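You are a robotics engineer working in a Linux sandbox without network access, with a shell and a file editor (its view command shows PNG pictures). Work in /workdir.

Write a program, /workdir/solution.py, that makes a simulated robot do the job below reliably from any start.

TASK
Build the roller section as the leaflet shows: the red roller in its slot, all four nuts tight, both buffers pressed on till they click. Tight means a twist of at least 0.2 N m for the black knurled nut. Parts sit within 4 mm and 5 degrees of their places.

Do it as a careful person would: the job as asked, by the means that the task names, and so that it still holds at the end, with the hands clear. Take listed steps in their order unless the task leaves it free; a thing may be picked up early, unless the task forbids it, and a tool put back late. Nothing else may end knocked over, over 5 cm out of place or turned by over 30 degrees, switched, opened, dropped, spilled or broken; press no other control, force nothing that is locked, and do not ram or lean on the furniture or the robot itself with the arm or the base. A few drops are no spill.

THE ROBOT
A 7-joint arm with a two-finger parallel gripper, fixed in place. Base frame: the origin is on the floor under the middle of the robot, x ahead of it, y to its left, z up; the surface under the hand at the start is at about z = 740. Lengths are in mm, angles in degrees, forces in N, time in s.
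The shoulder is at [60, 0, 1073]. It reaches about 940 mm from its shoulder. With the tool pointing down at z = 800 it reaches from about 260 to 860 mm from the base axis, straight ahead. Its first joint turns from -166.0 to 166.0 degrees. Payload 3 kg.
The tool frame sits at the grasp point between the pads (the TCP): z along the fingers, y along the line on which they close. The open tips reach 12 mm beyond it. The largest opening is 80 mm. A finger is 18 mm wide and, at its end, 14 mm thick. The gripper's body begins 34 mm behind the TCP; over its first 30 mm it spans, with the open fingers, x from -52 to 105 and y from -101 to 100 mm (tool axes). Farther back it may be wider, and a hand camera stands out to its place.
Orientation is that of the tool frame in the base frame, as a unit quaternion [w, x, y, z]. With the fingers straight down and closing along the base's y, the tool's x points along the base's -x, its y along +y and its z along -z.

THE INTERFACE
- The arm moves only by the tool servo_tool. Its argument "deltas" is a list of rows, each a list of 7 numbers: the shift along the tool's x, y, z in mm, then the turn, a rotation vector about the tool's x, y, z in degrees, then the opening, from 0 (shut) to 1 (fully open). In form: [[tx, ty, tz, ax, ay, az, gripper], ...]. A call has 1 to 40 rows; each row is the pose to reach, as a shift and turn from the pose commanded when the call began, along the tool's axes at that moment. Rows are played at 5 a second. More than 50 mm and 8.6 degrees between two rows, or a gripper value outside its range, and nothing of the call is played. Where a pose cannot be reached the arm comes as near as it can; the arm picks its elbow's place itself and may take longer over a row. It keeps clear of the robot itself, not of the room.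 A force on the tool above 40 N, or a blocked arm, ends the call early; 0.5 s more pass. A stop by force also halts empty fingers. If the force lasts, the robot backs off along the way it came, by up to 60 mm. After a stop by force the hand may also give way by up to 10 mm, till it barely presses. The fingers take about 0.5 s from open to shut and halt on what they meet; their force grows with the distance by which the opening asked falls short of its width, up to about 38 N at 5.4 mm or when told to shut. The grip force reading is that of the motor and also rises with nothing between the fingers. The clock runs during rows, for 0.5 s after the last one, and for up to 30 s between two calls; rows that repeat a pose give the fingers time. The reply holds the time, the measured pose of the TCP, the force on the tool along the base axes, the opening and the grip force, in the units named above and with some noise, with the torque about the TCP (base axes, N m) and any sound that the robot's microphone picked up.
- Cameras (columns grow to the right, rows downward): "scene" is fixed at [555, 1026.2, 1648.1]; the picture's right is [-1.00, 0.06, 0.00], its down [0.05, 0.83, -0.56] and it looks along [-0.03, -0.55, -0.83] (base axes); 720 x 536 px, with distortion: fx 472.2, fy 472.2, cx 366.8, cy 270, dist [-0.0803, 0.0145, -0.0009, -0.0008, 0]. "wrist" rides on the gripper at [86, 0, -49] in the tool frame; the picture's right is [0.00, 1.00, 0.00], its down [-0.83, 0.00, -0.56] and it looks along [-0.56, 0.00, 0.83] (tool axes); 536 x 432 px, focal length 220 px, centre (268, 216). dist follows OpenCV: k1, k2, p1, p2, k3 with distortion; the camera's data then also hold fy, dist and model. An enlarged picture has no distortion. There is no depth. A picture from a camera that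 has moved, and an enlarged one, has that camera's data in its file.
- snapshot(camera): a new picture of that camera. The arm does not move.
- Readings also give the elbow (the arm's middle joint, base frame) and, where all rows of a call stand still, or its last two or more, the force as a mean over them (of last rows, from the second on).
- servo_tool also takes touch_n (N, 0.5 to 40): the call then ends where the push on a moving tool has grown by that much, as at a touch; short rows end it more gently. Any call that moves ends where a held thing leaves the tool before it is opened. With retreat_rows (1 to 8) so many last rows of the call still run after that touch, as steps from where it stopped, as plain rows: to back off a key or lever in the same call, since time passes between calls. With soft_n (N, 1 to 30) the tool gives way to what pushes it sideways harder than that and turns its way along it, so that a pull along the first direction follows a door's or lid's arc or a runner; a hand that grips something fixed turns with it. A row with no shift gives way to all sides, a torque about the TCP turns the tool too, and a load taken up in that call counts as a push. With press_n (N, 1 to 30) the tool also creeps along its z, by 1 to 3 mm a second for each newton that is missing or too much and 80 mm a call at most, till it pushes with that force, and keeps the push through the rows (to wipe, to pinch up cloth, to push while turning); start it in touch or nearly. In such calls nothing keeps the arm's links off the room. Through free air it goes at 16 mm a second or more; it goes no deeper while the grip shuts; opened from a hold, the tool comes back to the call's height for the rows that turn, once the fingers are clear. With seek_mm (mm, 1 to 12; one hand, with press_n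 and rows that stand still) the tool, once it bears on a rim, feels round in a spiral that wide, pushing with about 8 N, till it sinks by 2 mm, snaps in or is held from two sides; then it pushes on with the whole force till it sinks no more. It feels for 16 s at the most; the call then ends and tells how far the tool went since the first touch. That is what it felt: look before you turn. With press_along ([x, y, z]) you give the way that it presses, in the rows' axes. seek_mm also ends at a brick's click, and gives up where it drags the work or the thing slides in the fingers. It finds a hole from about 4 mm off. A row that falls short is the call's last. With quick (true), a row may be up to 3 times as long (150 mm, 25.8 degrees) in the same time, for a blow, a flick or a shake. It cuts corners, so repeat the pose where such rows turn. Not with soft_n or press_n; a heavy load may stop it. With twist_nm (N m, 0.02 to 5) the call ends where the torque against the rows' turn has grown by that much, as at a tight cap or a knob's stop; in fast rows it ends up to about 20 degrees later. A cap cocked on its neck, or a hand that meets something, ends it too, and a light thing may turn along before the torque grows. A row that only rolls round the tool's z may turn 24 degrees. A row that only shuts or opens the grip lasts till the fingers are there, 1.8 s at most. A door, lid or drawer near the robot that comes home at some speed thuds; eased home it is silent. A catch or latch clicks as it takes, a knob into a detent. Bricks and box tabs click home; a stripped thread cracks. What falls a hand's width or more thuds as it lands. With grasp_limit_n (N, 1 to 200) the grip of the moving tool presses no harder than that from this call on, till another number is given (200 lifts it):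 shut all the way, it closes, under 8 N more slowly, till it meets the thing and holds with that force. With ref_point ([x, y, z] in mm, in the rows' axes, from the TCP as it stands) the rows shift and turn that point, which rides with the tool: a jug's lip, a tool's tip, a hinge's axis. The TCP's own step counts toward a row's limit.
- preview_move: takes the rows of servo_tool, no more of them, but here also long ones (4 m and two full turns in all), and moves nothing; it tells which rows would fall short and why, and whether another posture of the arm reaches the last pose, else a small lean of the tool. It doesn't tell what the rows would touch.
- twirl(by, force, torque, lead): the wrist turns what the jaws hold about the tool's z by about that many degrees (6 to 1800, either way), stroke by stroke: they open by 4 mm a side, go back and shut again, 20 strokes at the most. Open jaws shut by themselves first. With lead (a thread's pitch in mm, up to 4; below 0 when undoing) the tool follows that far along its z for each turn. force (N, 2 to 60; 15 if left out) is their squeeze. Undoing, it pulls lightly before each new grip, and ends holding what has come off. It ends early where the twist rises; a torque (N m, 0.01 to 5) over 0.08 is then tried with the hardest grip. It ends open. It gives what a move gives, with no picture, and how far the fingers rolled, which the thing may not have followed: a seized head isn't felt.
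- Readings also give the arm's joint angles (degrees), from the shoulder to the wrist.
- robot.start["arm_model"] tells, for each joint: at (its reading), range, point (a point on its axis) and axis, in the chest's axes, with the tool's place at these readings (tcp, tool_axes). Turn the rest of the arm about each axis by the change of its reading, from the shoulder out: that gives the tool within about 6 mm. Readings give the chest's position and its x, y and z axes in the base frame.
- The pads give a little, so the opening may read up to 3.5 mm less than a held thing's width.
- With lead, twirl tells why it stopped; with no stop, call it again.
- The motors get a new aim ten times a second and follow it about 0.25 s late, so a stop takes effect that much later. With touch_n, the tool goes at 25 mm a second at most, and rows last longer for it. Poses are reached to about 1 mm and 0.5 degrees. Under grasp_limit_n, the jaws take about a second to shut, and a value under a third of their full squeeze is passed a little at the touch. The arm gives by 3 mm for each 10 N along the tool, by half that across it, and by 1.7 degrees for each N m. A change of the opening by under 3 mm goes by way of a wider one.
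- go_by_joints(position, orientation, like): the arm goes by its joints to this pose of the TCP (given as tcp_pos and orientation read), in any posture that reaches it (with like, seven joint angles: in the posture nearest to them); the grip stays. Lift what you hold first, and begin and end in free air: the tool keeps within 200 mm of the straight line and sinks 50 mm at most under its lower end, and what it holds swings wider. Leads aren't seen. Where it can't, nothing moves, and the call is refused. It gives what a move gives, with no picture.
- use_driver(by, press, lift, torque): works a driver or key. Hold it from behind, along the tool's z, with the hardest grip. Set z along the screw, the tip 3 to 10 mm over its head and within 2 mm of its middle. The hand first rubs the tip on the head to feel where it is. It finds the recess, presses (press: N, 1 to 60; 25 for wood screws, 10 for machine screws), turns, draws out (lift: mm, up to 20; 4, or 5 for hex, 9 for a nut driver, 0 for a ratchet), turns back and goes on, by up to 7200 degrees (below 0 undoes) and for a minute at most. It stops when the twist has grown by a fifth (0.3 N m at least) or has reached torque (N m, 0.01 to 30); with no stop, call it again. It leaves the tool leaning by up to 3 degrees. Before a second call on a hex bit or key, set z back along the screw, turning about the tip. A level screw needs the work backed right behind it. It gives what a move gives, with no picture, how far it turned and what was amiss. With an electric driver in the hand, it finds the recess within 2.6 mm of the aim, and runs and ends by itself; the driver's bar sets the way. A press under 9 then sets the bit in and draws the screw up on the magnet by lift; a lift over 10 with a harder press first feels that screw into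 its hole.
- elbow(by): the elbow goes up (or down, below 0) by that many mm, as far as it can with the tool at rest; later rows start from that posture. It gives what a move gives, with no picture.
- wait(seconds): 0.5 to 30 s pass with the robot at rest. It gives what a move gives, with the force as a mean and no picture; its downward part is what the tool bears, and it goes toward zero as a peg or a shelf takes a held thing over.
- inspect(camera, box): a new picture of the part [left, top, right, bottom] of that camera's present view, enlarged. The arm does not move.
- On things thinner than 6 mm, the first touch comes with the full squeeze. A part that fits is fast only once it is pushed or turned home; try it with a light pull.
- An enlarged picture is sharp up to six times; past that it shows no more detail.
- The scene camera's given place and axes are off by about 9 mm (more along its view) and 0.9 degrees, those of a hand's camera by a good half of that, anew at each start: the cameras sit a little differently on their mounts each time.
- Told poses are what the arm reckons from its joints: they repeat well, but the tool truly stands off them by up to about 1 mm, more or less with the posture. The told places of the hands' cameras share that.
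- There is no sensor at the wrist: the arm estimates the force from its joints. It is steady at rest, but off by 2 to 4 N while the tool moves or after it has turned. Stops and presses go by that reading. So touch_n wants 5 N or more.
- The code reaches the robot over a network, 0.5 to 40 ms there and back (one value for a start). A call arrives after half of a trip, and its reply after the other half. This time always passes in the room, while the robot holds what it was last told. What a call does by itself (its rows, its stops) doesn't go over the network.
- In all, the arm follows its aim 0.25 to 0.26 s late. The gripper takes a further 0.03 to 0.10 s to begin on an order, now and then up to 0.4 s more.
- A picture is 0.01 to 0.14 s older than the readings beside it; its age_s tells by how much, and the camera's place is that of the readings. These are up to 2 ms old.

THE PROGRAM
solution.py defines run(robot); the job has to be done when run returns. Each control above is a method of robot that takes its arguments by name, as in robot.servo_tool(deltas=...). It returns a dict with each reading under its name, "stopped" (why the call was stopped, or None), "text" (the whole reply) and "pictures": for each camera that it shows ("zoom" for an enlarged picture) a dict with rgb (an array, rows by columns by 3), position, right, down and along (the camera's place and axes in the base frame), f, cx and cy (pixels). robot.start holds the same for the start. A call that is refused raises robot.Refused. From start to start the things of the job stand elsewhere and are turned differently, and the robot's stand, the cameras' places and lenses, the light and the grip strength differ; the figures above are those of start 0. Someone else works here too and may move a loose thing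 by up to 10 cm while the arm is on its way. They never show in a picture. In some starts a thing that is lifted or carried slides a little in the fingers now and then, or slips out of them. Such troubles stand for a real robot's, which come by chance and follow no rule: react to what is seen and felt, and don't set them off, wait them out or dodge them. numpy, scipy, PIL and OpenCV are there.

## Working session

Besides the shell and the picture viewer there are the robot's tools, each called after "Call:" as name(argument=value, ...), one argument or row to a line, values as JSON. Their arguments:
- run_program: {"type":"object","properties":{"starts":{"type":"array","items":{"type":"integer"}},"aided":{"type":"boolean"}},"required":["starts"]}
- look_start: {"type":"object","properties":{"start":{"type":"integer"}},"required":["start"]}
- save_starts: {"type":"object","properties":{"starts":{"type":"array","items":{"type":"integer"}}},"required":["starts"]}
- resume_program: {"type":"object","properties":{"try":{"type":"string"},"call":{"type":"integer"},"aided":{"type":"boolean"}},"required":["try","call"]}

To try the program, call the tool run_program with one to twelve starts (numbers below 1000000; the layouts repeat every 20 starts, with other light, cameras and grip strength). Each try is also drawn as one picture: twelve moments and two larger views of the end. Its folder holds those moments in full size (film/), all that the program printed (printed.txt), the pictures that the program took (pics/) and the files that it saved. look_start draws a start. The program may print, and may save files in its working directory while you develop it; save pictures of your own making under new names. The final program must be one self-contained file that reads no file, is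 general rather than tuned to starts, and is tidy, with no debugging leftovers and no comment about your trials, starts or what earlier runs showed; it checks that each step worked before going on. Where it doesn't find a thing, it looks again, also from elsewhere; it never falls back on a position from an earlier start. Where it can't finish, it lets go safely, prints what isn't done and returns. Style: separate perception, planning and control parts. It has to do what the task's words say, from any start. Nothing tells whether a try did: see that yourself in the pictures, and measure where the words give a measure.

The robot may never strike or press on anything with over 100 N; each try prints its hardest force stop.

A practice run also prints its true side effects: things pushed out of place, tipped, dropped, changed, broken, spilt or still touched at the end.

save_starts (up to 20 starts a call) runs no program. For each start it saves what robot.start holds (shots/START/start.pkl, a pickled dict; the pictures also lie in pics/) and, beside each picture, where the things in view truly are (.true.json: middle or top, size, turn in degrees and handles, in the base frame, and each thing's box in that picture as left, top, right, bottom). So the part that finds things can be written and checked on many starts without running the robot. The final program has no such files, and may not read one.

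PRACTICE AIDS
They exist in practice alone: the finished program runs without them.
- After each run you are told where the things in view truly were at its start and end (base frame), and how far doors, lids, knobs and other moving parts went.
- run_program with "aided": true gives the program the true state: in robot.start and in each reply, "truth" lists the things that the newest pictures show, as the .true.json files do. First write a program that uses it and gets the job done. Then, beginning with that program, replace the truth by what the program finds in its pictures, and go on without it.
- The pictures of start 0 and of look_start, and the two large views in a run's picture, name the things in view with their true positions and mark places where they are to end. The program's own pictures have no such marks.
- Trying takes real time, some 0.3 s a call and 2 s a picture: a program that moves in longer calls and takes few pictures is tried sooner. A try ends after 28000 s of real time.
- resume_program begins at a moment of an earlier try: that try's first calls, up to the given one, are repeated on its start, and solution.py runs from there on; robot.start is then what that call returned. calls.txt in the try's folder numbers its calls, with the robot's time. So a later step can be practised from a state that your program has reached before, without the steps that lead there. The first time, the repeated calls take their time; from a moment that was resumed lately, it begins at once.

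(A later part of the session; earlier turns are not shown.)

```bash
cd /workdir; cat src/4_job.py dev/rec.py dev/load.py
```

```text
# ======================================================================================
# The job
# ======================================================================================

HIGH_Z, TIGHT_NM, ATTEMPTS = 1110.0, 0.32, 8


class Job:
    def __init__(self, robot):
        self.arm = Arm(robot)
        self.eyes = Eyes(robot, self.arm)
        self.world, self.grip, self.picked_at = None, None, None
        self.seats, self.done, self.surveys = [], [], 0

    # ---- Getting to know the bench ----

    def begin(self):
        """Finds the frame and the leaflet, reads the leaflet and trues up both cameras on the frame."""
        arm, eyes = self.arm, self.eyes
        arm.opening = FULL_OPENING
        arm.move(Pose((*arm.pose.p[:2], max(HIGH_Z, arm.pose.p[2])), arm.pose.R))
        frame = self.find_frame()
        eyes.bench = frame(grid(np.arange(-450, 450, 20), np.arange(-140, 200, 20), (0,)))
        views, leaflet = [], None
        for second in (False, True):
            views += self.overview(frame, second)
            frame = spot_frame(views[-3], Chart(frame, (300, 300), 4)) or frame
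            frame, seen = self.true_up_wrist(views, frame)
            leaflet = find_leaflet(views, Chart(frame, (500, 500), 6))
            if leaflet and seen > 0.6:
                break
        else:
            raise Trouble('the frame and the leaflet could not both be made out')
        self.world = World(frame, leaflet)
        red_slot = self.read_leaflet()
        close = []
        for tool in calibration_poses(frame):
            self.travel(tool)
            end = np.sign(frame.local(tool.p)[0])
            close += [eyes.look(eyes.wrist), *eyes.zoom(eyes.wrist, frame(end * grid((110, 215), (-55, 55), (0,)) + Z * 40))]
        self.world.frame, seen = self.true_up_wrist(views + close, frame)
        if seen < 0.6:
            raise Trouble('the frame could not be measured')
        self.seats = plan_seats(self.world, red_slot)
        self.true_up_scene()
        self.take_stock(views + [eyes.look(eyes.scene)])

    def find_frame(self):
        """Looks for the frame with the scene camera, and failing that with the hand camera from several places."""
        arm, eyes = self.arm, self.eyes
        chart = Chart(upright((400, 0, BENCH_Z)), (700, 1000), 6)
        for azimuth in (None, 0, 40, -40, 80, -80):
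            if azimuth is not None:
                arm.move(tool_pose(SHOULDER * X + 520 * bearing(azimuth) + Z * HIGH_Z, azimuth + 180))
            for camera in (eyes.scene, eyes.wrist):
                frame = spot_frame(eyes.look(camera), chart)
                if frame:
                    return frame
        raise Trouble('the frame is nowhere to be seen')

    def overview(self, frame, second):
        views = []
        for tool in overview_poses(frame, second):
            self.travel(tool)
            views.append(self.eyes.look(self.eyes.wrist))
        return views

    def true_up_wrist(self, views, frame):
        mount = {self.eyes.wrist: (5, 5, 7, 0.6, 0.6, 0.6)}
        return fit_frame(views, upright((*frame.p[:2], BENCH_Z), heading(frame.x)), mount,
                         (10, 10, 0.3, 0.05, 0.05, 2), (14, 10, 7, 4, 2.5, 1.5, 1.5))

    def true_up_scene(self):
        eyes, frame = self.eyes, self.world.frame
        self.travel(overview_poses(frame, False)[0])
        views = [eyes.look(eyes.scene)]
        rough = spot_frame(views[0], Chart(frame, (300, 300), 6)) or frame
        rough, _ = fit_frame(views, rough, {}, (15, 15, 0.1, 0.1, 0.1, 3), (12, 8, 5, 3))
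        eyes.scene.mount = frame @ rough.inverse() @ eyes.scene.mount
        for end in (-1, 1):
            views += eyes.zoom(eyes.scene, frame(grid((30 * end, 225 * end), (-66, 66), (0, 50))))
        fit_frame(views, frame, {eyes.scene: (10, 10, 15, 1, 1, 1)}, np.zeros(6), (8, 5, 3, 2, 1.5))

    def read_leaflet(self):
        eyes, leaflet = self.eyes, self.world.leaflet
        panel = leaflet @ SHEET @ Pose(TOP_VIEW_MIDDLE)
        corners = panel(grid(*[(-half, half) for half in TOP_VIEW_HALF], (0,)))
        for back, rise in ((230, 200), (260, 240), (200, 170)):
            place = panel.p - back * leaflet.y + Z * rise
            self.travel(tool_pose(place, heading(place - SHOULDER) + 345))
            for camera in (eyes.wrist, eyes.scene):
                slot = read_red_slot(eyes.zoom(camera, corners), leaflet)
                if slot is not None:
                    return slot
        raise Trouble('the leaflet could not be read')

    def take_stock(self, views):
        """Notes where the loose parts and the wooden holders are."""
        world = self.world
        chart = Chart(world.frame, (560, 340), 3)
        world.loose = []
        for kind in KINDS:
            missing = kind.count - sum(part.kind is kind for part in world.fitted)
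            world.loose += find_parts(views, kind, missing, chart, world)
        world.wood = Wood([view for view in views if view.camera.on_hand], chart, world.solids())

    def survey(self):
        """Looks over the whole bench again, every other time from other places."""
        self.surveys += 1
        views = self.overview(self.world.frame, self.surveys % 2 == 0)
        self.world.leaflet = find_leaflet(views, Chart(self.world.frame, (500, 500), 6)) or self.world.leaflet
        self.take_stock(views + [self.eyes.look(self.eyes.scene)])

    # ---- Moving about ----

    def travel(self, goal):
        arm = self.arm
        load = self.grip and self.grip.load()
        stops = self.world.route(arm.pose, goal, max(arm.width, arm.opening), load) if self.world else [goal]
        if stops:
            arm.move(*stops, step=30 if load else 45)
        arm.raise_elbow()

    def close_views(self, part, with_scene=False):
        """Enlarged views of a part from where the hand is; a bar gets a whole view and one for each end."""
        eyes, corners = self.eyes, part.corners()
        along = part.kind.faces[0].corners[:, 0]
        pieces = [corners[along * end > 145] for end in (-1, 1)] if part.kind is BAR else [corners]
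        views = [eyes.look(eyes.wrist)] if part.kind is BAR else []
        for camera, piece in itertools.product((eyes.wrist, eyes.scene)[:1 + with_scene], pieces):
            views += eyes.zoom(camera, piece)
        return views

    # ---- Picking up ----

    def fetch(self, seat):
        """Gets a part for the seat into the hand, or at least into a better place."""
        arm, world = self.arm, self.world
        if not any(part.kind is seat.kind for part in world.loose):
            self.survey()
        parts = [part for part in world.loose if part.kind is seat.kind]
        if not parts:
            raise Trouble(f'no loose {seat.kind.name} is in sight')
        parts.sort(key=lambda part: world.leaflet.local(part.pose.p)[1])
        part = next((part for part in parts if plan_pick(world, squared(part, 25), seat, arm.pose)), parts[0])
        views = self.examine(part)
        grasp = plan_pick(world, part, seat, arm.pose)
        if grasp:
            self.grasp(part, grasp, views)
            world.loose.remove(part)
            self.grip, self.picked_at = Grip(part.kind, grasp.hold.closed, grasp.hold.width), arm.pose
            arm.move(arm.pose.shifted(Z * 25), step=10)
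            arm.move(arm.pose.shifted(Z * 60), step=20)
        elif part.kind is BAR:
            self.pull_clear(part, seat, views)
        else:
            raise Trouble(f'the hand has no room to take the {part.kind.name}')

    def examine(self, part):
        """Measures a loose part from close by, and returns the views."""
        world, views = self.world, []
        self.arm.opening = FULL_OPENING
        for tool in inspection_poses(world, part, self.arm.pose):
            self.travel(tool)
            views += self.close_views(part)
        found = measure(views, part, world.solids(without=part))
        if found.seen < part.kind.proof:
            self.lose_track(part)
        part.pose = found.pose
        return views

    def lose_track(self, part):
        self.world.loose = [other for other in self.world.loose if other.kind is not part.kind]
        raise Trouble(f'the {part.kind.name} is not where it was')

    def grasp(self, part, grasp, views):
        """Takes a last look from over the part, goes down and grips it."""
        arm, solids = self.arm, self.world.solids(without=part)
        self.travel(backed(grasp.tool, STANDOFF))
        last = self.eyes.look(self.eyes.wrist)
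        still = refit([last], part.kind, part.pose, (0.7, 0.3), solids, NARROW)
        if still.seen < 0.8 * part.kind.proof:
            self.lose_track(part)
        arm.opening = grasp.opening
        short = arm.feel(backed(grasp.tool, 28), 20, 10)
        if short < 3:
            arm.settle(backed(grasp.tool, 24), 0.7)
            short = arm.feel(grasp.tool, 4, 7)
        if short < 2.5:
            arm.set_fingers(0)
        if short >= 2.5 or abs(arm.width - grasp.hold.width) > 3.8:
            arm.set_fingers(grasp.opening)
            arm.move(backed(grasp.tool, STANDOFF), step=20)
            self.lose_track(part)

    def pull_clear(self, bar, seat, views):
        """Pulls a bar out by its end to where its middle can be gripped."""
        arm = self.arm
        plan = plan_pull(self.world, bar, seat, arm.pose)
        if not plan:
            raise Trouble('the hand has no room to take the bar')
        grasp, stops, lying = plan
        self.grasp(bar, grasp, views)
        try:
            for stop in stops:
                if arm.feel(stop, 5, 15) > 6:
                    raise Trouble('the bar caught on something')
        finally:
            arm.set_fingers(grasp.opening + 8)
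            arm.move(arm.pose.shifted(Z * STANDOFF), step=20)
            self.survey()

    # ---- Putting in ----

    def measure_grip(self, with_scene):
        """Sees how the part sits in the fingers now."""
        grip = self.grip
        if self.arm.width < grip.width / 2:
            raise Trouble(f'the {grip.kind.name} has left the fingers')
        expected = Part(grip.kind, self.arm.pose @ grip.tool.inverse())
        views = self.close_views(expected, with_scene)
        tool = self.arm.pose
        found = refit(views, grip.kind, tool @ grip.tool.inverse(), (2, 1.5), self.world.solids(), WIDE)
        if found.seen < 0.6 * grip.kind.proof:
            raise Trouble(f'the {grip.kind.name} cannot be made out in the fingers')
        grip.tool = found.pose.inverse() @ tool

    def line_up(self, seat):
        """Brings the part over its seat, and returns the tool's pose that would seat it."""
        arm, rise = self.arm, Z * (seat.entry + 7)
        for attempt in range(5):
            goal = plan_placing(self.world, seat, self.grip, arm.pose)
            if not goal:
                self.put_back()
                raise Trouble(f'the {seat.kind.name} sits badly in the fingers')
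            error = apart(arm.pose, goal.shifted(rise), STUD_X if seat.kind is BAR else 30)
            if attempt and error < 0.6:
                break
            if error > 30:
                self.travel(goal.shifted(rise + Z * 35))
            arm.settle(goal.shifted(rise), 0.35)
            self.measure_grip(with_scene=True)
        return plan_placing(self.world, seat, self.grip, arm.pose) or goal

    def place(self, seat):
        """Lowers the part into its seat and lets go."""
        goal = self.line_up(seat)
        lower = {BAR: self.lower_bar, NUT: self.lower_nut, BUFFER: self.lower_buffer}.get(seat.kind, self.lower_roller)
        if not lower(goal, seat):
            self.arm.move(goal.shifted(Z * (seat.entry + 10)), step=8)
            raise Trouble(f'{seat.name} did not go down into its place')
        self.let_go()

    def lower_roller(self, goal, seat):
        return self.arm.feel(goal.shifted(Z * 12), 5, 7) < 3 and self.arm.feel(goal, 2, 7) < 2

    def lower_bar(self, goal, seat):
        """Goes down onto the studs, and then a little outwards so that the bar passes the rollers' hubs."""
        arm, frame = self.arm, self.world.frame
        if arm.feel(goal.shifted(Z * 10), 2, 7) > 2:
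            return False
        self.measure_grip(with_scene=True)
        holes = seat.pose.local((arm.pose @ self.grip.tool.inverse())([X * STUD_X, -X * STUD_X]))
        if holes[:, 2].max() > seat.entry - 4:
            return False
        outward = frame.y * np.sign(frame.local(seat.pose.p)[1]) * 0.8
        arm.feel(goal.shifted(outward + Z * 9), 1, 7)
        arm.feel(goal.shifted(outward + Z * 5), 1, 7)
        return True

    def lower_nut(self, goal, seat):
        if self.arm.feel(goal, 1.5, 6) > 2.5:
            self.arm.press(8, seek_mm=4)
        return self.arm.pose.p[2] - goal.p[2] < 2.5

    def lower_buffer(self, goal, seat):
        """Presses the buffer on till it clicks."""
        arm = self.arm
        arm.feel(goal.shifted(-Z * 3), 1.5, 9)
        for force, search in ((10, {'seek_mm': 4}), (20, {}), (30, {})):
            if 'snap' in arm.text or 'click' in arm.text:
                break
            if not search or arm.pose.p[2] - goal.p[2] > 8:
                arm.press(force, **search)
        return 'snap' in arm.text or 'click' in arm.text

    def let_go(self):
        self.arm.set_fingers(self.grip.release)
        self.grip = None
        self.arm.move(self.arm.pose.shifted(Z * 20), self.arm.pose.shifted(Z * 60), step=15)

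    def put_back(self):
        """Sets the held part down where it was taken from."""
        kind = self.grip.kind
        self.travel(self.picked_at.shifted(Z * STANDOFF))
        self.arm.feel(self.picked_at, 3, 7)
        self.let_go()
        self.world.loose = [other for other in self.world.loose if other.kind is not kind]

    def tighten(self, seat):
        """Runs the nut down its stud till the twist shows that it is tight."""
        arm = self.arm
        grip = Grip(NUT, tool_pose(Z * 11, 0), 26)
        tool = plan_placing(self.world, seat, grip, arm.pose)
        if not tool:
            raise Trouble(f'the hand has no room to turn {seat.name}')
        self.travel(tool.shifted(Z * 30))
        arm.opening = grip.release + 3
        arm.settle(tool.shifted(Z * 14))
        arm.feel(tool, 3, 7)
        for _ in range(4):
            arm.twirl(1440, TIGHT_NM)
            if 'stopped' in arm.text or arm.pose.p[2] < tool.p[2] - NUT_TRAVEL - 3:
                break
        tight = 'rose to the torque' in arm.text
        arm.move(arm.pose.shifted(Z * 20), arm.pose.shifted(Z * 60), step=15)
        if not tight:
            raise Trouble(f'{seat.name} did not come tight')

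    def check(self, seat, pose):
        """The part as seen near pose, if it lies there within tolerance."""
        kind = seat.kind
        views = self.close_views(Part(kind, pose), with_scene=True)
        found = refit(views, kind, pose, (2, 3), self.world.solids(), WIDE)
        off, tilt = np.linalg.norm(found.pose.p - pose.p), np.linalg.norm(rotvec(pose.R.T @ found.pose.R))
        print(seat.name, pose.local(found.pose.p), rotvec(pose.R.T @ found.pose.R), found.seen)
        if found.seen < 0.6 * kind.proof or off > 2.5 or tilt > 4:
            self.world.loose = [other for other in self.world.loose if other.kind is not kind]
            raise Trouble(f'{seat.name} is not in its place')
        return Part(kind, pose)

    def install(self, seat):
        while not self.grip:
            self.fetch(seat)
        self.place(seat)
        part = self.check(seat, seat.pose)
        if seat.kind is NUT:
            self.tighten(seat)
            part = self.check(seat, seat.pose.shifted(-Z * NUT_TRAVEL))
        self.world.fitted.append(part)

    def recover(self):
        """After trouble: notes whether the part is still held, and gets the hand into the open."""
        arm = self.arm
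        if self.grip and arm.width < self.grip.width / 2:
            self.world.loose = [other for other in self.world.loose if other.kind is not self.grip.kind]
            self.grip = None
        lowest = self.world.frame.p[2] + 130
        if arm.pose.p[2] < lowest:
            arm.feel(Pose((*arm.pose.p[:2], lowest), arm.pose.R), 10, 25)

    def build(self):
        self.begin()
        for seat in self.seats:
            for _ in range(ATTEMPTS):
                try:
                    self.install(seat)
                    self.done.append(seat)
                    break
                except Trouble as trouble:
                    print(f'{seat.name}: {trouble}')
                    self.recover()
            else:
                raise Trouble(f'{seat.name} could not be fitted')
        self.travel(overview_poses(self.world.frame, False)[0])


def run(robot):
    job = Job(robot)
    try:
        job.build()
    except Trouble as trouble:
        print(f'Stopped: {trouble}')


# ---- dev recorder ----
import pickle as _pk, time as _time, traceback as _tb
np.set_printoptions(precision=2, suppress=True, linewidth=200)
_STD = ('clock', 'tcp_pos', 'orientation', 'force', 'moment', 'gripper_width', 'gripper_force', 'joint angles', 'elbow', 'chest position', 'chest axes')
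_trace = open('trace.txt', 'w'); _print = print
def print(*a, **k):
    _print(*a, file=_trace, flush=True); _print(*a) if not str(a[0]).startswith(('   ', '~')) else None
class _Rec:
    def __init__(s, robot):
        s._r = robot; s.start = robot.start; s.Refused = robot.Refused; s.log = [('start', {}, s._slim(robot.start))]; s.t0 = _time.time()
    def _slim(s, r):
        r = dict(r); r['pictures'] = {k: {a: b for a, b in v.items() if a != 'rgb'} for k, v in r.get('pictures', {}).items()}; return r
    def __getattr__(s, name):
        f = getattr(s._r, name)
        def call(**kw):
            r = f(**kw); s.log.append((name, kw, s._slim(r)))
            if name not in ('snapshot', 'inspect'):
                ex = [l for l in r['text'].split('\n') if l.split(':')[0] not in _STD and not l.startswith('joints allow') and not l.startswith('truth')]
                q = r.get('joint angles', [0] * 7)
                print(f"   #{len(s.log)-1} {name[:5]} n={len(kw.get('deltas', []))} { {k: v for k, v in kw.items() if k != 'deltas'} or ''} p={r.get('tcp_pos')} F={r.get('force')} w={r.get('gripper_width')} q3={q[2]:.0f} q7={q[6]:.0f} t={r.get('clock')} {ex or ''}")
            return r
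        return call
_run = run
def run(robot):
    global REC
    REC = _Rec(robot)
    try: _run(REC)
    except Exception: print(_tb.format_exc())
    finally:
        _pk.dump(REC.log, open('log.pkl', 'wb')); print('real time', _time.time() - REC.t0)


def _spy(name, show):
    f = globals()[name]
    def g(*a, **k):
        t = _time.time(); r = f(*a, **k)
        try: print('~', name, show(r, *a), '(%.1fs)' % (_time.time() - t))
        except Exception as e: print('~', name, 'spy', repr(e))
        return r
    globals()[name] = g
def _pp(p): return f'{p.kind.name} {p.pose.p} x{p.pose.x} z{p.pose.z} seen {p.seen:.2f}'
def _pg(g): return g and f'tool {g.tool.p} yaw/lean {yaw_and_lean(g.tool)} open {g.opening} w {g.hold.width}'
_spy('find_parts', lambda r, *a: ''.join('\n~     ' + _pp(p) for p in r))
_spy('measure', lambda r, *a: _pp(r))
_spy('plan_pick', lambda r, *a: _pg(r))
_spy('plan_pull', lambda r, *a: r and (_pg(r[0]), [s.p for s in r[1]]))
_spy('fit_frame', lambda r, v, f, c, *a: (r[0].p, heading(r[0].x), r[1], [k.mount.p for k in c]))
_spy('find_leaflet', lambda r, *a: r and (r.p, heading(r.x)))
def _spym(name, after=None):
    f = getattr(Job, name)
    def g(self, *a, **k):
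        print('~ ==', name, getattr(a[0], 'name', '') if a else '', 'real %.0f' % (_time.time() - REC.t0)); r = f(self, *a, **k)
        if after: print('~', name, after(self))
        return r
    setattr(Job, name, g)
for _n in ('fetch', 'place', 'tighten', 'survey', 'pull_clear', 'put_back', 'recover'): _spym(_n)
_spym('measure_grip', lambda j: (j.grip.tool.inverse().p, rotvec(DOWN @ j.grip.tool.R.T), 'part', (j.arm.pose @ j.grip.tool.inverse()).p))
import pickle,glob,cv2,os,sys,numpy as np
sys.path.insert(0,'/workdir/dev')
np.set_printoptions(precision=2,suppress=True,linewidth=200)
def src():
    g={}
    for f in sorted(glob.glob('/workdir/src/[0-9]*.py')): exec(compile(open(f).read(),f,'exec'),g)
    return g
def load(run):
    "log with the pictures put back"
    run=run if '/' in run else glob.glob(f'/workdir/runs/{run}*')[0]
    log=pickle.load(open(run+'/log.pkl','rb'))
    files=sorted(glob.glob(run+'/pics/*.png'))
    files=[f for f in files if not os.path.basename(f).startswith('000')]
    n0=sum(len(r['pictures']) for _,_,r in log[1:]); files=files[len(files)-n0:]
    for k,p in log[0][2]['pictures'].items():
        f=f'{run}/pics/000_{k}.png'
        if os.path.exists(f): p['rgb']=cv2.imread(f)[...,::-1].copy()
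    it=iter(files)
    for n,kw,r in log[1:]:
        for k,p in r['pictures'].items():
            f=next(it); assert f.endswith(k+'.png'),(f,k); p['rgb']=cv2.imread(f)[...,::-1].copy(); p['file']=f
    return log
G=src(); globals().update({k:v for k,v in G.items() if not k.startswith('__')})
def toolof(r):
    w,x,y,z=r['orientation']; return Pose(r['tcp_pos'],Rotation.from_quat([x,y,z,w]).as_matrix())
def trueframe(ang=135): return upright(turn(Z*(ang-90))@np.array([705,-85,740.]),ang)
def draw(view,items,reach=1.5,solids=(),up=1):
    "items: (pose,faces)"
    im=np.clip(view.rgb[...,::-1],0,255).astype(np.uint8).copy()
    if up!=1: im=cv2.resize(im,None,fx=up,fy=up)
    for pose,faces in items:
        t=Trace(view,pose,faces,solids,reach)
        pts=np.vstack([t.outline(pose,f)[0] for f in faces]); 
        if len(pts):
            pts=pose(pts); pts=pts[view.shows(pts,solids)]
            for p in (view.project(pts)+.5)*up-.5: cv2.circle(im,tuple((p*16).astype(int)),12,(0,0,255),-1,cv2.LINE_AA,4)
        e=t.misfit(pose,0)
        for p,k in zip((t.targets+.5)*up-.5,e): cv2.circle(im,tuple((p*16).astype(int)),12,(0,255,0) if abs(k)<4 else (255,0,255),-1,cv2.LINE_AA,4)
    return im
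def views_of(log,F=None):
    "list of (call index, View, reply with readings)"
    st=log[0][2]; tool=toolof(st)
    cams={'scene':Camera('scene',st['pictures']['scene']),'wrist':Camera('wrist',st['pictures']['wrist'],tool)}
    out=[]; last=st
    for i,(n,kw,r) in enumerate(log):
        if 'tcp_pos' in r: last=r; tool=toolof(r)
        if n in('snapshot','inspect'):
            cam=cams[kw['camera']]; pic=list(r['pictures'].values())[0]
            hs=hand_solids(tool,last['gripper_width'])
            v=View(cam,pic,cam.carrier(pic), [hs[0]]+hs[-6:] if cam.name=='wrist' else hs)
            v.file=os.path.basename(pic['file']); v.zoom=n=='inspect'; v.truth=r.get('truth'); v.i=i
            if n=='snapshot' and F is not None: v.balance(F(grid(np.arange(-450,450,20),np.arange(-140,200,20),[0])))
            out.append(v)
    return cams,out

def calibrated(run):
    log=load(run); F=trueframe(); cams,V=views_of(log,F)
    W=[v for v in V if v.camera.name=='wrist'][:12]; W.pop(1); S=[v for v in V if v.camera.name=='scene'][:4]
    P,sup=fit_frame(W,F.nudged([3,-3,0,0,0,.5]),{cams['wrist']:(5,5,7,.6,.6,.6)},(10,10,.5,.05,.05,2),(10,7,4,2.5,1.5,1.5))
    Q=spot_frame(S[0],Chart(P,(300,300),6)); Q,_=fit_frame(S[:1],Q,{},(15,15,.1,.1,.1,3),(12,8,5,3))
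    cams['scene'].mount=P@Q.inverse()@cams['scene'].mount
    _,s2=fit_frame(S,P,{cams['scene']:(10,10,15,1,1,1)},(.01,)*6,(8,5,3,2,1.5))
    return log,cams,V,P,(sup,s2)
```

```bash
cd /workdir; ls runs; ls runs/010_start1 | head; wc runs/010_start1/trace.txt; cut -c1-230 runs/010_start1/trace.txt | head -150
```

```text
002_start6
003_start13
004_start1
005_start1
006_start1
007_start1
008_start1
009_start12
009_start13
009_start18
009_start19
010_start1
calls.txt
film
film.png
log.pkl
pics
printed.txt
solution.py
trace.txt
  422  5238 36472 runs/010_start1/trace.txt
   #1 servo n=5  p=[520.6, -75.2, 1109.7] F=[-0.9, 0.9, -1.5] w=79.9 q3=-8 q7=-8 t=1.5 
   #3 servo n=23  p=[730.5, -71.8, 1080.3] F=[-2.8, 8.8, 1.8] w=79.9 q3=-4 q7=-161 t=7.7 
   #5 servo n=9  p=[757.8, -333.3, 1079.8] F=[-2.2, 9.0, 1.4] w=79.9 q3=-8 q7=-162 t=10.0 
   #7 servo n=16  p=[660.7, 226.3, 1079.1] F=[-2.4, 7.2, -0.8] w=79.9 q3=10 q7=-158 t=13.8 
~ fit_frame (array([705.94, -84.45, 740.01]), np.float64(90.04413841430815), np.float64(0.9237668161434978), [array([ 91.04,  -1.05, -48.5 ])]) (0.1s)
~ find_leaflet (array([487.62, -71.35, 741.16]), np.float64(89.01730459727123)) (1.2s)
   #9 servo n=11  p=[687.1, 52.7, 1001.5] F=[-2.6, 7.4, 0.9] w=79.9 q3=1 q7=-165 t=18.5 
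   #11 servo n=18  p=[704.8, -209.4, 925.0] F=[-1.3, 5.7, 1.5] w=79.9 q3=-15 q7=-114 t=22.9 
   #14 servo n=16  p=[731.4, -234.4, 925.4] F=[-1.7, 0.2, -1.0] w=79.9 q3=-30 q7=-31 t=26.7 
   #15 elbow n=0 {'by': 10.944497255799206} p=[731.4, -234.1, 924.9] F=[-1.5, 0.2, -0.7] w=79.9 q3=-22 q7=-28 t=27.7 
   #18 servo n=11  p=[731.9, 65.7, 925.3] F=[-0.2, 0.3, -0.8] w=79.9 q3=-16 q7=-1 t=30.6 
   #21 servo n=16  p=[706.1, 90.4, 925.3] F=[-2.6, 4.9, -0.6] w=79.9 q3=0 q7=-82 t=34.4 
~ fit_frame (array([704.61, -84.65, 740.  ]), np.float64(90.01300119334488), np.float64(0.9310441094360692), [array([ 90.98,  -0.66, -47.21])]) (0.4s)
   #24 servo n=17  p=[713.8, -86.2, 1079.0] F=[-3.0, 9.0, 1.5] w=79.9 q3=3 q7=-160 t=38.8 
~ fit_frame (array([720.91, -73.99, 740.  ]), np.float64(90.5105602961466), np.float64(0.9608540925266904), []) (0.0s)
~ fit_frame (array([704.61, -84.65, 740.  ]), np.float64(90.01300119334488), np.float64(0.9773462783171522), [array([1233.98,  558.68, 1898.9 ])]) (0.1s)
~ find_parts 
~     grey roller [ 705.84 -395.41  770.97] x[-0.  1.  0.] z[-0. -0.  1.] seen 0.68
~     grey roller [ 705.92 -463.11  770.89] x[-0.01  1.    0.  ] z[-0.01 -0.    1.  ] seen 0.68 (1.3s)
~ find_parts 
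~     red roller [ 554.23 -359.53  769.54] x[-0.01  1.    0.  ] z[ 0.03 -0.    1.  ] seen 0.81 (0.4s)
~ find_parts 
~     keeper bar [589.26  24.02 760.68] x[-0.04 -1.    0.  ] z[-0.44  0.02  0.9 ] seen 0.97
~     keeper bar [533.83  29.87 758.19] x[-0.03 -1.    0.  ] z[-0.04  0.    1.  ] seen 0.86 (1.0s)
~ find_parts 
~     nut [684.61 260.82 754.22] x[ 0.    0.99 -0.1 ] z[-0.06  0.1   0.99] seen 1.00
~     nut [701.84 206.2  754.13] x[ 0.    1.   -0.06] z[-0.03  0.06  1.  ] seen 0.90
~     nut [754.26 218.04 754.8 ] x[-0.81  0.58 -0.02] z[0.55 0.79 0.26] seen 0.82
~     nut [728.65 275.47 753.33] x[-0.7  -0.72  0.  ] z[-0.68  0.66 -0.31] seen 0.81 (1.3s)
~ find_parts 
~     buffer [757.34 326.24 768.26] x[-0.  1.  0.] z[-0.01 -0.    1.  ] seen 0.99
~     buffer [691.6  331.09 768.55] x[0.   1.   0.04] z[ 0.01 -0.04  1.  ] seen 0.97 (0.6s)
~ == fetch roller 1 real 31
~ plan_pick tool [ 705.88 -458.32  788.76] yaw/lean (np.float64(270.46591360751546), array([-15.  ,  -0.12,   0.  ])) open 80.0 w 74 (0.0s)
   #29 servo n=18  p=[701.9, -410.7, 886.0] F=[-2.3, 5.8, 1.2] w=79.9 q3=-12 q7=-128 t=48.9 
   #31 servo n=6  p=[695.3, -462.7, 885.6] F=[-2.0, 6.2, 0.1] w=79.9 q3=-12 q7=-130 t=50.7 
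~ measure grey roller [ 705.15 -462.53  769.43] x[0. 1. 0.] z[-0. -0.  1.] seen 0.51 (0.0s)
~ plan_pick tool [ 705.16 -457.74  787.3 ] yaw/lean (np.float64(269.8219317636825), array([-15.  ,   0.05,   0.  ])) open 80.0 w 74 (0.0s)
   #33 servo n=6  p=[705.1, -438.5, 854.8] F=[-2.3, 5.6, 1.5] w=79.9 q3=-19 q7=-121 t=52.6 
   #35 servo n=6 {'touch_n': 10} p=[705.3, -450.8, 813.8] F=[-0.1, -0.1, 0.0] w=79.9 q3=-18 q7=-121 t=55.2 
   #36 servo n=4  p=[704.5, -451.6, 810.2] F=[0.1, -0.2, -0.1] w=79.9 q3=-18 q7=-121 t=56.5 ['mean force: [0.46, -0.14, 0.18]']
   #37 servo n=4  p=[705.7, -451.6, 810.8] F=[-0.1, -0.3, -0.6] w=79.9 q3=-18 q7=-121 t=57.8 ['mean force: [-0.18, -0.42, -0.36]']
   #38 servo n=4  p=[705.7, -451.6, 810.7] F=[-0.1, -0.3, -0.3] w=79.9 q3=-18 q7=-121 t=59.2 ['mean force: [-0.1, -0.37, -0.46]']
   #39 servo n=10 {'touch_n': 7} p=[704.4, -457.1, 787.3] F=[0.5, 1.9, 0.1] w=79.9 q3=-17 q7=-121 t=61.7 
   #40 servo n=3  p=[705.1, -457.3, 787.5] F=[0.7, 1.1, -0.5] w=72.8 q3=-17 q7=-121 t=63.0 ['mean force: [0.44, 1.7, 0.13]']
   #41 servo n=6  p=[705.3, -457.4, 812.2] F=[0.9, 0.7, -3.0] w=72.8 q3=-18 q7=-123 t=64.8 
   #42 servo n=6  p=[704.9, -457.8, 871.8] F=[-0.2, -0.3, -3.7] w=72.8 q3=-19 q7=-123 t=66.5 
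~ == place roller 1 real 41
   #43 servo n=13  p=[704.5, -212.2, 871.5] F=[0.9, -0.5, -2.3] w=72.8 q3=-12 q7=-113 t=69.7 
   #44 servo n=8  p=[704.5, -212.7, 836.5] F=[-0.1, 0.4, -0.4] w=72.8 q3=-10 q7=-114 t=71.8 ['mean force: [0.11, 0.61, -0.42]']
   #45 servo n=4  p=[704.5, -212.7, 836.6] F=[0.1, 0.5, -0.6] w=72.8 q3=-10 q7=-114 t=73.2 ['mean force: [0.03, 0.48, -0.5]']
   #46 servo n=4  p=[704.7, -212.7, 836.3] F=[0.3, 0.6, -1.2] w=72.8 q3=-10 q7=-114 t=74.5 ['mean force: [0.13, 0.72, -1.18]']
~ == measure_grip  real 45
~ measure_grip (array([ 1.85,  1.05, 17.87]), array([ 0.19, -0.  , -0.35]), 'part', array([ 703.47, -214.37,  818.92]))
   #49 servo n=4  p=[706.0, -210.8, 835.6] F=[0.9, 0.9, -1.4] w=72.8 q3=-10 q7=-114 t=75.9 ['mean force: [0.59, 0.55, -1.18]']
   #50 servo n=4  p=[705.2, -211.1, 835.6] F=[0.5, 1.2, -1.9] w=72.8 q3=-10 q7=-114 t=77.2 ['mean force: [0.68, 1.07, -1.87]']
   #51 servo n=4  p=[706.1, -210.3, 836.4] F=[0.2, 0.9, -1.6] w=72.8 q3=-10 q7=-114 t=78.6 ['mean force: [0.19, 1.02, -1.77]']
~ == measure_grip  real 48
~ measure_grip (array([ 0.82,  0.16, 17.85]), array([ 0.11,  0.  , -0.4 ]), 'part', array([ 705.78, -211.46,  818.72]))
   #54 servo n=4  p=[704.7, -212.1, 835.6] F=[0.3, 1.5, -1.9] w=72.8 q3=-10 q7=-114 t=80.0 ['mean force: [0.49, 1.6, -1.87]']
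   #55 servo n=4  p=[704.8, -212.2, 835.2] F=[-0.2, 0.6, -2.0] w=72.8 q3=-12 q7=-116 t=81.3 ['mean force: [-0.28, 0.71, -2.11]']
   #56 servo n=4  p=[704.9, -211.4, 835.7] F=[-0.6, -0.1, -2.3] w=72.8 q3=-12 q7=-115 t=82.7 ['mean force: [-0.65, 0.03, -2.48]']
~ == measure_grip  real 51
~ measure_grip (array([ 0.77,  0.18, 17.85]), array([ 0.12,  0.  , -0.37]), 'part', array([ 704.82, -212.34,  818.26]))
   #59 servo n=4  p=[705.0, -211.4, 835.4] F=[-1.0, 0.3, -2.6] w=72.8 q3=-12 q7=-115 t=84.1 ['mean force: [-0.78, 0.24, -2.36]']
   #60 servo n=4  p=[704.4, -212.1, 836.0] F=[-0.4, 0.5, -3.1] w=72.8 q3=-12 q7=-115 t=85.5 ['mean force: [-0.35, 0.5, -3.03]']
   #61 servo n=4  p=[705.2, -212.0, 836.1] F=[-0.2, 0.1, -2.0] w=72.8 q3=-12 q7=-115 t=86.8 ['mean force: [-0.36, 0.09, -2.22]']
~ == measure_grip  real 54
~ measure_grip (array([ 1.69,  1.03, 17.96]), array([ 0.17,  0.  , -0.44]), 'part', array([ 704.29, -213.86,  818.38]))
   #64 servo n=4  p=[705.4, -210.8, 835.6] F=[-0.5, -0.2, -2.1] w=72.8 q3=-12 q7=-115 t=88.2 ['mean force: [-0.43, -0.28, -2.04]']
   #65 servo n=4  p=[706.0, -210.9, 835.8] F=[-0.8, 0.3, -1.8] w=72.8 q3=-12 q7=-115 t=89.5 ['mean force: [-0.67, 0.31, -1.97]']
   #66 servo n=4  p=[706.0, -211.1, 836.3] F=[-0.5, 0.3, -2.4] w=72.8 q3=-12 q7=-115 t=90.9 ['mean force: [-0.53, 0.3, -2.01]']
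~ == measure_grip  real 57
~ measure_grip (array([ 1.05,  0.2 , 17.65]), array([ 0.13,  0.  , -0.44]), 'part', array([ 705.84, -212.  ,  818.69]))
   #69 servo n=8 {'touch_n': 7} p=[704.2, -212.0, 810.7] F=[1.1, -0.1, 0.5] w=72.8 q3=-11 q7=-116 t=93.1 
   #70 servo n=9 {'touch_n': 7} p=[705.2, -211.0, 800.7] F=[-0.1, 0.0, -0.3] w=72.8 q3=-11 q7=-116 t=95.4 
   #71 servo n=3  p=[705.2, -211.0, 800.7] F=[-0.3, -0.2, 0.1] w=79.9 q3=-11 q7=-115 t=96.8 ['mean force: [-0.26, -0.27, 0.07]']
   #72 servo n=10  p=[704.7, -211.2, 859.7] F=[0.0, -0.1, -2.1] w=79.9 q3=-12 q7=-114 t=99.3 
roller 1 [ 0.11 -1.4   1.08] [-0.17 -0.   -0.27] 0.611336032388664
~ == fetch roller 2 real 63
~ plan_pick tool [ 705.84 -395.41  789.47] yaw/lean (np.float64(270.0162531564565), array([ 0., -0.,  0.])) open 80.0 w 74 (0.0s)
   #75 servo n=8  p=[742.4, -372.8, 886.0] F=[0.1, 1.5, 0.0] w=79.9 q3=-11 q7=-123 t=101.6 
   #77 servo n=6  p=[696.6, -395.1, 885.6] F=[0.9, 1.0, -1.3] w=79.9 q3=-13 q7=-128 t=103.4 
~ measure grey roller [ 704.87 -394.77  770.29] x[-0.  1. -0.] z[-0. -0.  1.] seen 0.53 (0.0s)
~ plan_pick tool [ 704.87 -394.77  788.79] yaw/lean (np.float64(270.2378190525209), array([ 0., -0.,  0.])) open 80.0 w 74 (0.0s)
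   #79 servo n=3  p=[704.7, -394.8, 858.7] F=[-0.2, 1.0, -0.4] w=79.9 q3=-13 q7=-127 t=104.7 
   #81 servo n=6 {'touch_n': 10} p=[704.6, -394.8, 816.6] F=[-1.1, -0.2, 1.0] w=79.9 q3=-12 q7=-127 t=107.3 
   #82 servo n=4  p=[704.6, -394.6, 813.2] F=[-1.2, -0.3, 0.0] w=79.9 q3=-12 q7=-127 t=108.6 ['mean force: [-1.27, -0.23, 0.18]']
   #83 servo n=4  p=[705.3, -395.6, 812.3] F=[-1.3, 0.0, -0.6] w=79.9 q3=-12 q7=-128 t=109.9 ['mean force: [-1.36, 0.16, -0.47]']
   #84 servo n=4  p=[705.0, -394.4, 812.5] F=[-0.5, 0.2, -0.5] w=79.9 q3=-12 q7=-127 t=111.2 ['mean force: [-0.77, -0.17, -0.56]']
   #85 servo n=9 {'touch_n': 7} p=[704.8, -394.5, 789.1] F=[-1.0, 0.5, 1.2] w=79.9 q3=-11 q7=-127 t=113.6 
   #86 servo n=3  p=[704.8, -394.5, 789.2] F=[-1.1, 0.2, 0.8] w=72.8 q3=-11 q7=-127 t=114.9 ['mean force: [-0.99, 0.22, 1.03]']
   #87 servo n=6  p=[705.0, -395.3, 813.9] F=[-0.5, 0.1, -2.4] w=72.8 q3=-11 q7=-127 t=116.6 
   #88 servo n=6  p=[704.8, -394.5, 873.9] F=[0.4, -0.1, -1.2] w=72.8 q3=-11 q7=-126 t=118.4 
~ == place roller 2 real 71
   #89 servo n=13  p=[704.6, -148.5, 869.7] F=[0.7, -1.5, -0.5] w=72.8 q3=-12 q7=-109 t=121.6 
   #90 servo n=8  p=[705.2, -148.3, 837.3] F=[1.8, -0.2, -0.4] w=72.8 q3=-11 q7=-109 t=123.7 ['mean force: [1.79, -0.18, -0.09]']
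   #91 servo n=4  p=[704.6, -149.1, 835.9] F=[2.1, -0.1, 0.0] w=72.8 q3=-11 q7=-109 t=125.0 ['mean force: [2.01, -0.32, 0.05]']
   #92 servo n=4  p=[703.6, -148.6, 836.3] F=[1.7, -0.6, -0.9] w=72.8 q3=-11 q7=-109 t=126.3 ['mean force: [1.71, -0.53, -0.86]']
~ == measure_grip  real 75
~ measure_grip (array([ 0.24,  0.15, 18.19]), array([ 0.05,  0.  , -0.15]), 'part', array([ 703.74, -148.7 ,  818.58]))
   #95 servo n=4  p=[705.2, -148.2, 836.0] F=[1.3, -0.6, -0.8] w=72.8 q3=-11 q7=-109 t=127.8 ['mean force: [1.34, -0.47, -0.73]']
   #96 servo n=4  p=[705.3, -148.3, 835.7] F=[1.1, -0.4, -0.9] w=72.8 q3=-11 q7=-109 t=129.1 ['mean force: [1.27, -0.43, -0.8]']
   #97 servo n=4  p=[704.4, -149.1, 836.6] F=[1.4, 0.2, -1.0] w=72.8 q3=-11 q7=-110 t=130.4 ['mean force: [1.61, 0.28, -1.14]']
~ == measure_grip  real 78
~ measure_grip (array([ 0.12,  0.12, 18.33]), array([ 0.03,  0.  , -0.12]), 'part', array([ 704.24, -149.37,  818.55]))
   #100 servo n=4  p=[704.6, -147.5, 836.2] F=[1.5, -0.4, -0.7] w=72.8 q3=-11 q7=-109 t=131.9 ['mean force: [1.55, -0.28, -0.73]']
   #101 servo n=4  p=[705.1, -149.4, 835.9] F=[1.2, 0.3, -0.6] w=72.8 q3=-11 q7=-109 t=133.2 ['mean force: [1.38, 0.15, -0.52]']
   #102 servo n=4  p=[704.9, -148.6, 836.5] F=[1.2, -0.4, -0.5] w=72.8 q3=-11 q7=-110 t=134.6 ['mean force: [1.31, -0.38, -0.57]']
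~ == measure_grip  real 81
~ measure_grip (array([ 0.26,  0.08, 18.23]), array([ 0.04,  0.  , -0.22]), 'part', array([ 704.42, -148.62,  818.75]))
   #105 servo n=4  p=[705.0, -148.3, 835.7] F=[0.9, -0.5, -0.7] w=72.8 q3=-11 q7=-109 t=136.0 ['mean force: [1.06, -0.6, -0.86]']
   #106 servo n=4  p=[704.8, -148.2, 836.4] F=[0.9, -0.5, -0.9] w=72.8 q3=-11 q7=-109 t=137.3 ['mean force: [0.84, -0.48, -0.95]']
   #107 servo n=4  p=[704.8, -148.2, 836.4] F=[0.9, -0.5, -0.9] w=72.8 q3=-11 q7=-109 t=138.7 ['mean force: [0.95, -0.52, -0.97]']
~ == measure_grip  real 84
~ measure_grip (array([ 0.3 ,  0.16, 18.12]), array([-0.05,  0.  , -0.04]), 'part', array([ 704.99, -148.34,  818.47]))
   #110 servo n=4  p=[704.2, -149.1, 835.6] F=[1.1, -0.4, -0.5] w=72.8 q3=-11 q7=-109 t=140.1 ['mean force: [1.09, -0.38, -0.66]']
   #111 servo n=4  p=[705.0, -148.1, 836.3] F=[0.6, -0.8, -1.0] w=72.8 q3=-11 q7=-109 t=141.4 ['mean force: [0.74, -0.58, -0.83]']
   #112 servo n=4  p=[704.9, -148.2, 836.0] F=[0.6, -0.8, -0.7] w=72.8 q3=-11 q7=-109 t=142.8 ['mean force: [0.46, -0.79, -0.73]']
~ == measure_grip  real 87
~ measure_grip (array([ 0.32,  0.16, 18.11]), array([-0.02,  0.  , -0.16]), 'part', array([ 705.  , -148.25,  818.19]))
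   #115 servo n=8 {'touch_n': 7} p=[704.1, -149.0, 811.8] F=[0.3, 0.7, 0.2] w=72.8 q3=-10 q7=-110 t=145.0 
   #116 servo n=9 {'touch_n': 7} p=[704.6, -147.9, 801.1] F=[-0.3, -0.3, 1.0] w=72.8 q3=-10 q7=-109 t=147.3 
   #117 servo n=3  p=[704.8, -148.1, 799.9] F=[0.1, -0.4, -0.3] w=79.9 q3=-10 q7=-109 t=148.7 ['mean force: [0.19, -0.56, 0.16]']
   #118 servo n=10  p=[705.1, -148.0, 860.5] F=[-0.3, -1.0, -2.5] w=79.9 q3=-11 q7=-108 t=151.2 
roller 2 [ 0.14 -0.8   0.75] [-0.19  0.   -0.19] 0.6363636363636364
~ == fetch roller 3 real 92
~ == survey  real 92
   #121 servo n=18  p=[714.9, -86.0, 1079.9] F=[-0.3, 0.7, -0.5] w=79.9 q3=-4 q7=-160 t=155.5 
   #123 servo n=10  p=[734.1, -348.9, 1078.2] F=[-0.9, 2.4, -0.9] w=79.9 q3=-11 q7=-163 t=158.1 
   #125 servo n=17  p=[658.5, 212.8, 1078.3] F=[-0.2, 1.0, -1.1] w=79.9 q3=7 q7=-158 t=162.1 
~ find_leaflet (array([488.36, -70.24, 743.84]), np.float64(88.87509377433346)) (1.1s)
~ find_parts 
~     grey roller [ 556.19 -291.65  769.9 ] x[0.01 1.   0.  ] z[ 0.01 -0.    1.  ] seen 0.66
~     grey roller [ 555.34 -427.49  770.03] x[-0.  1.  0.] z[-0.01 -0.    1.  ] seen 0.65 (0.8s)
~ find_parts 
~     red roller [ 555.61 -359.48  770.32] x[-0.  1.  0.] z[-0.01 -0.    1.  ] seen 0.86 (0.6s)
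~ find_parts 
~     keeper bar [532.56  29.53 759.73] x[-0.03 -1.   -0.  ] z[-0.45  0.01  0.89] seen 0.97
~     keeper bar [589.54  23.79 760.79] x[-0.04 -1.   -0.  ] z[-0.44  0.02  0.9 ] seen 0.95 (1.1s)
~ find_parts 
~     nut [684.93 260.78 754.8 ] x[ 0.    1.   -0.09] z[-0.08  0.09  0.99] seen 1.00
~     nut [754.55 217.4  755.64] x[-0.76  0.65  0.01] z[ 0.64  0.76 -0.13] seen 0.80
~     nut [729.06 275.01 753.82] x[-0.73 -0.68 -0.01] z[-0.66  0.71 -0.25] seen 0.79
~     nut [701.27 206.39 752.64] x[-0.75  0.66 -0.01] z[0.63 0.72 0.28] seen 0.76 (1.5s)
~ find_parts 
~     buffer [691.81 331.35 767.84] x[-0.    1.    0.02] z[ 0.01 -0.02  1.  ] seen 0.99
~     buffer [757.6  326.46 768.54] x[-0.    1.    0.01] z[-0.01 -0.01  1.  ] seen 0.98 (0.7s)
~ plan_pick tool [ 555.34 -427.49  788.53] yaw/lean (np.float64(270.26382669910413), array([ 0., -0.,  0.])) open 80.0 w 74 (0.0s)
   #128 servo n=25  p=[637.8, -428.9, 883.7] F=[1.2, -0.6, 0.5] w=79.9 q3=-16 q7=-134 t=174.3 
```

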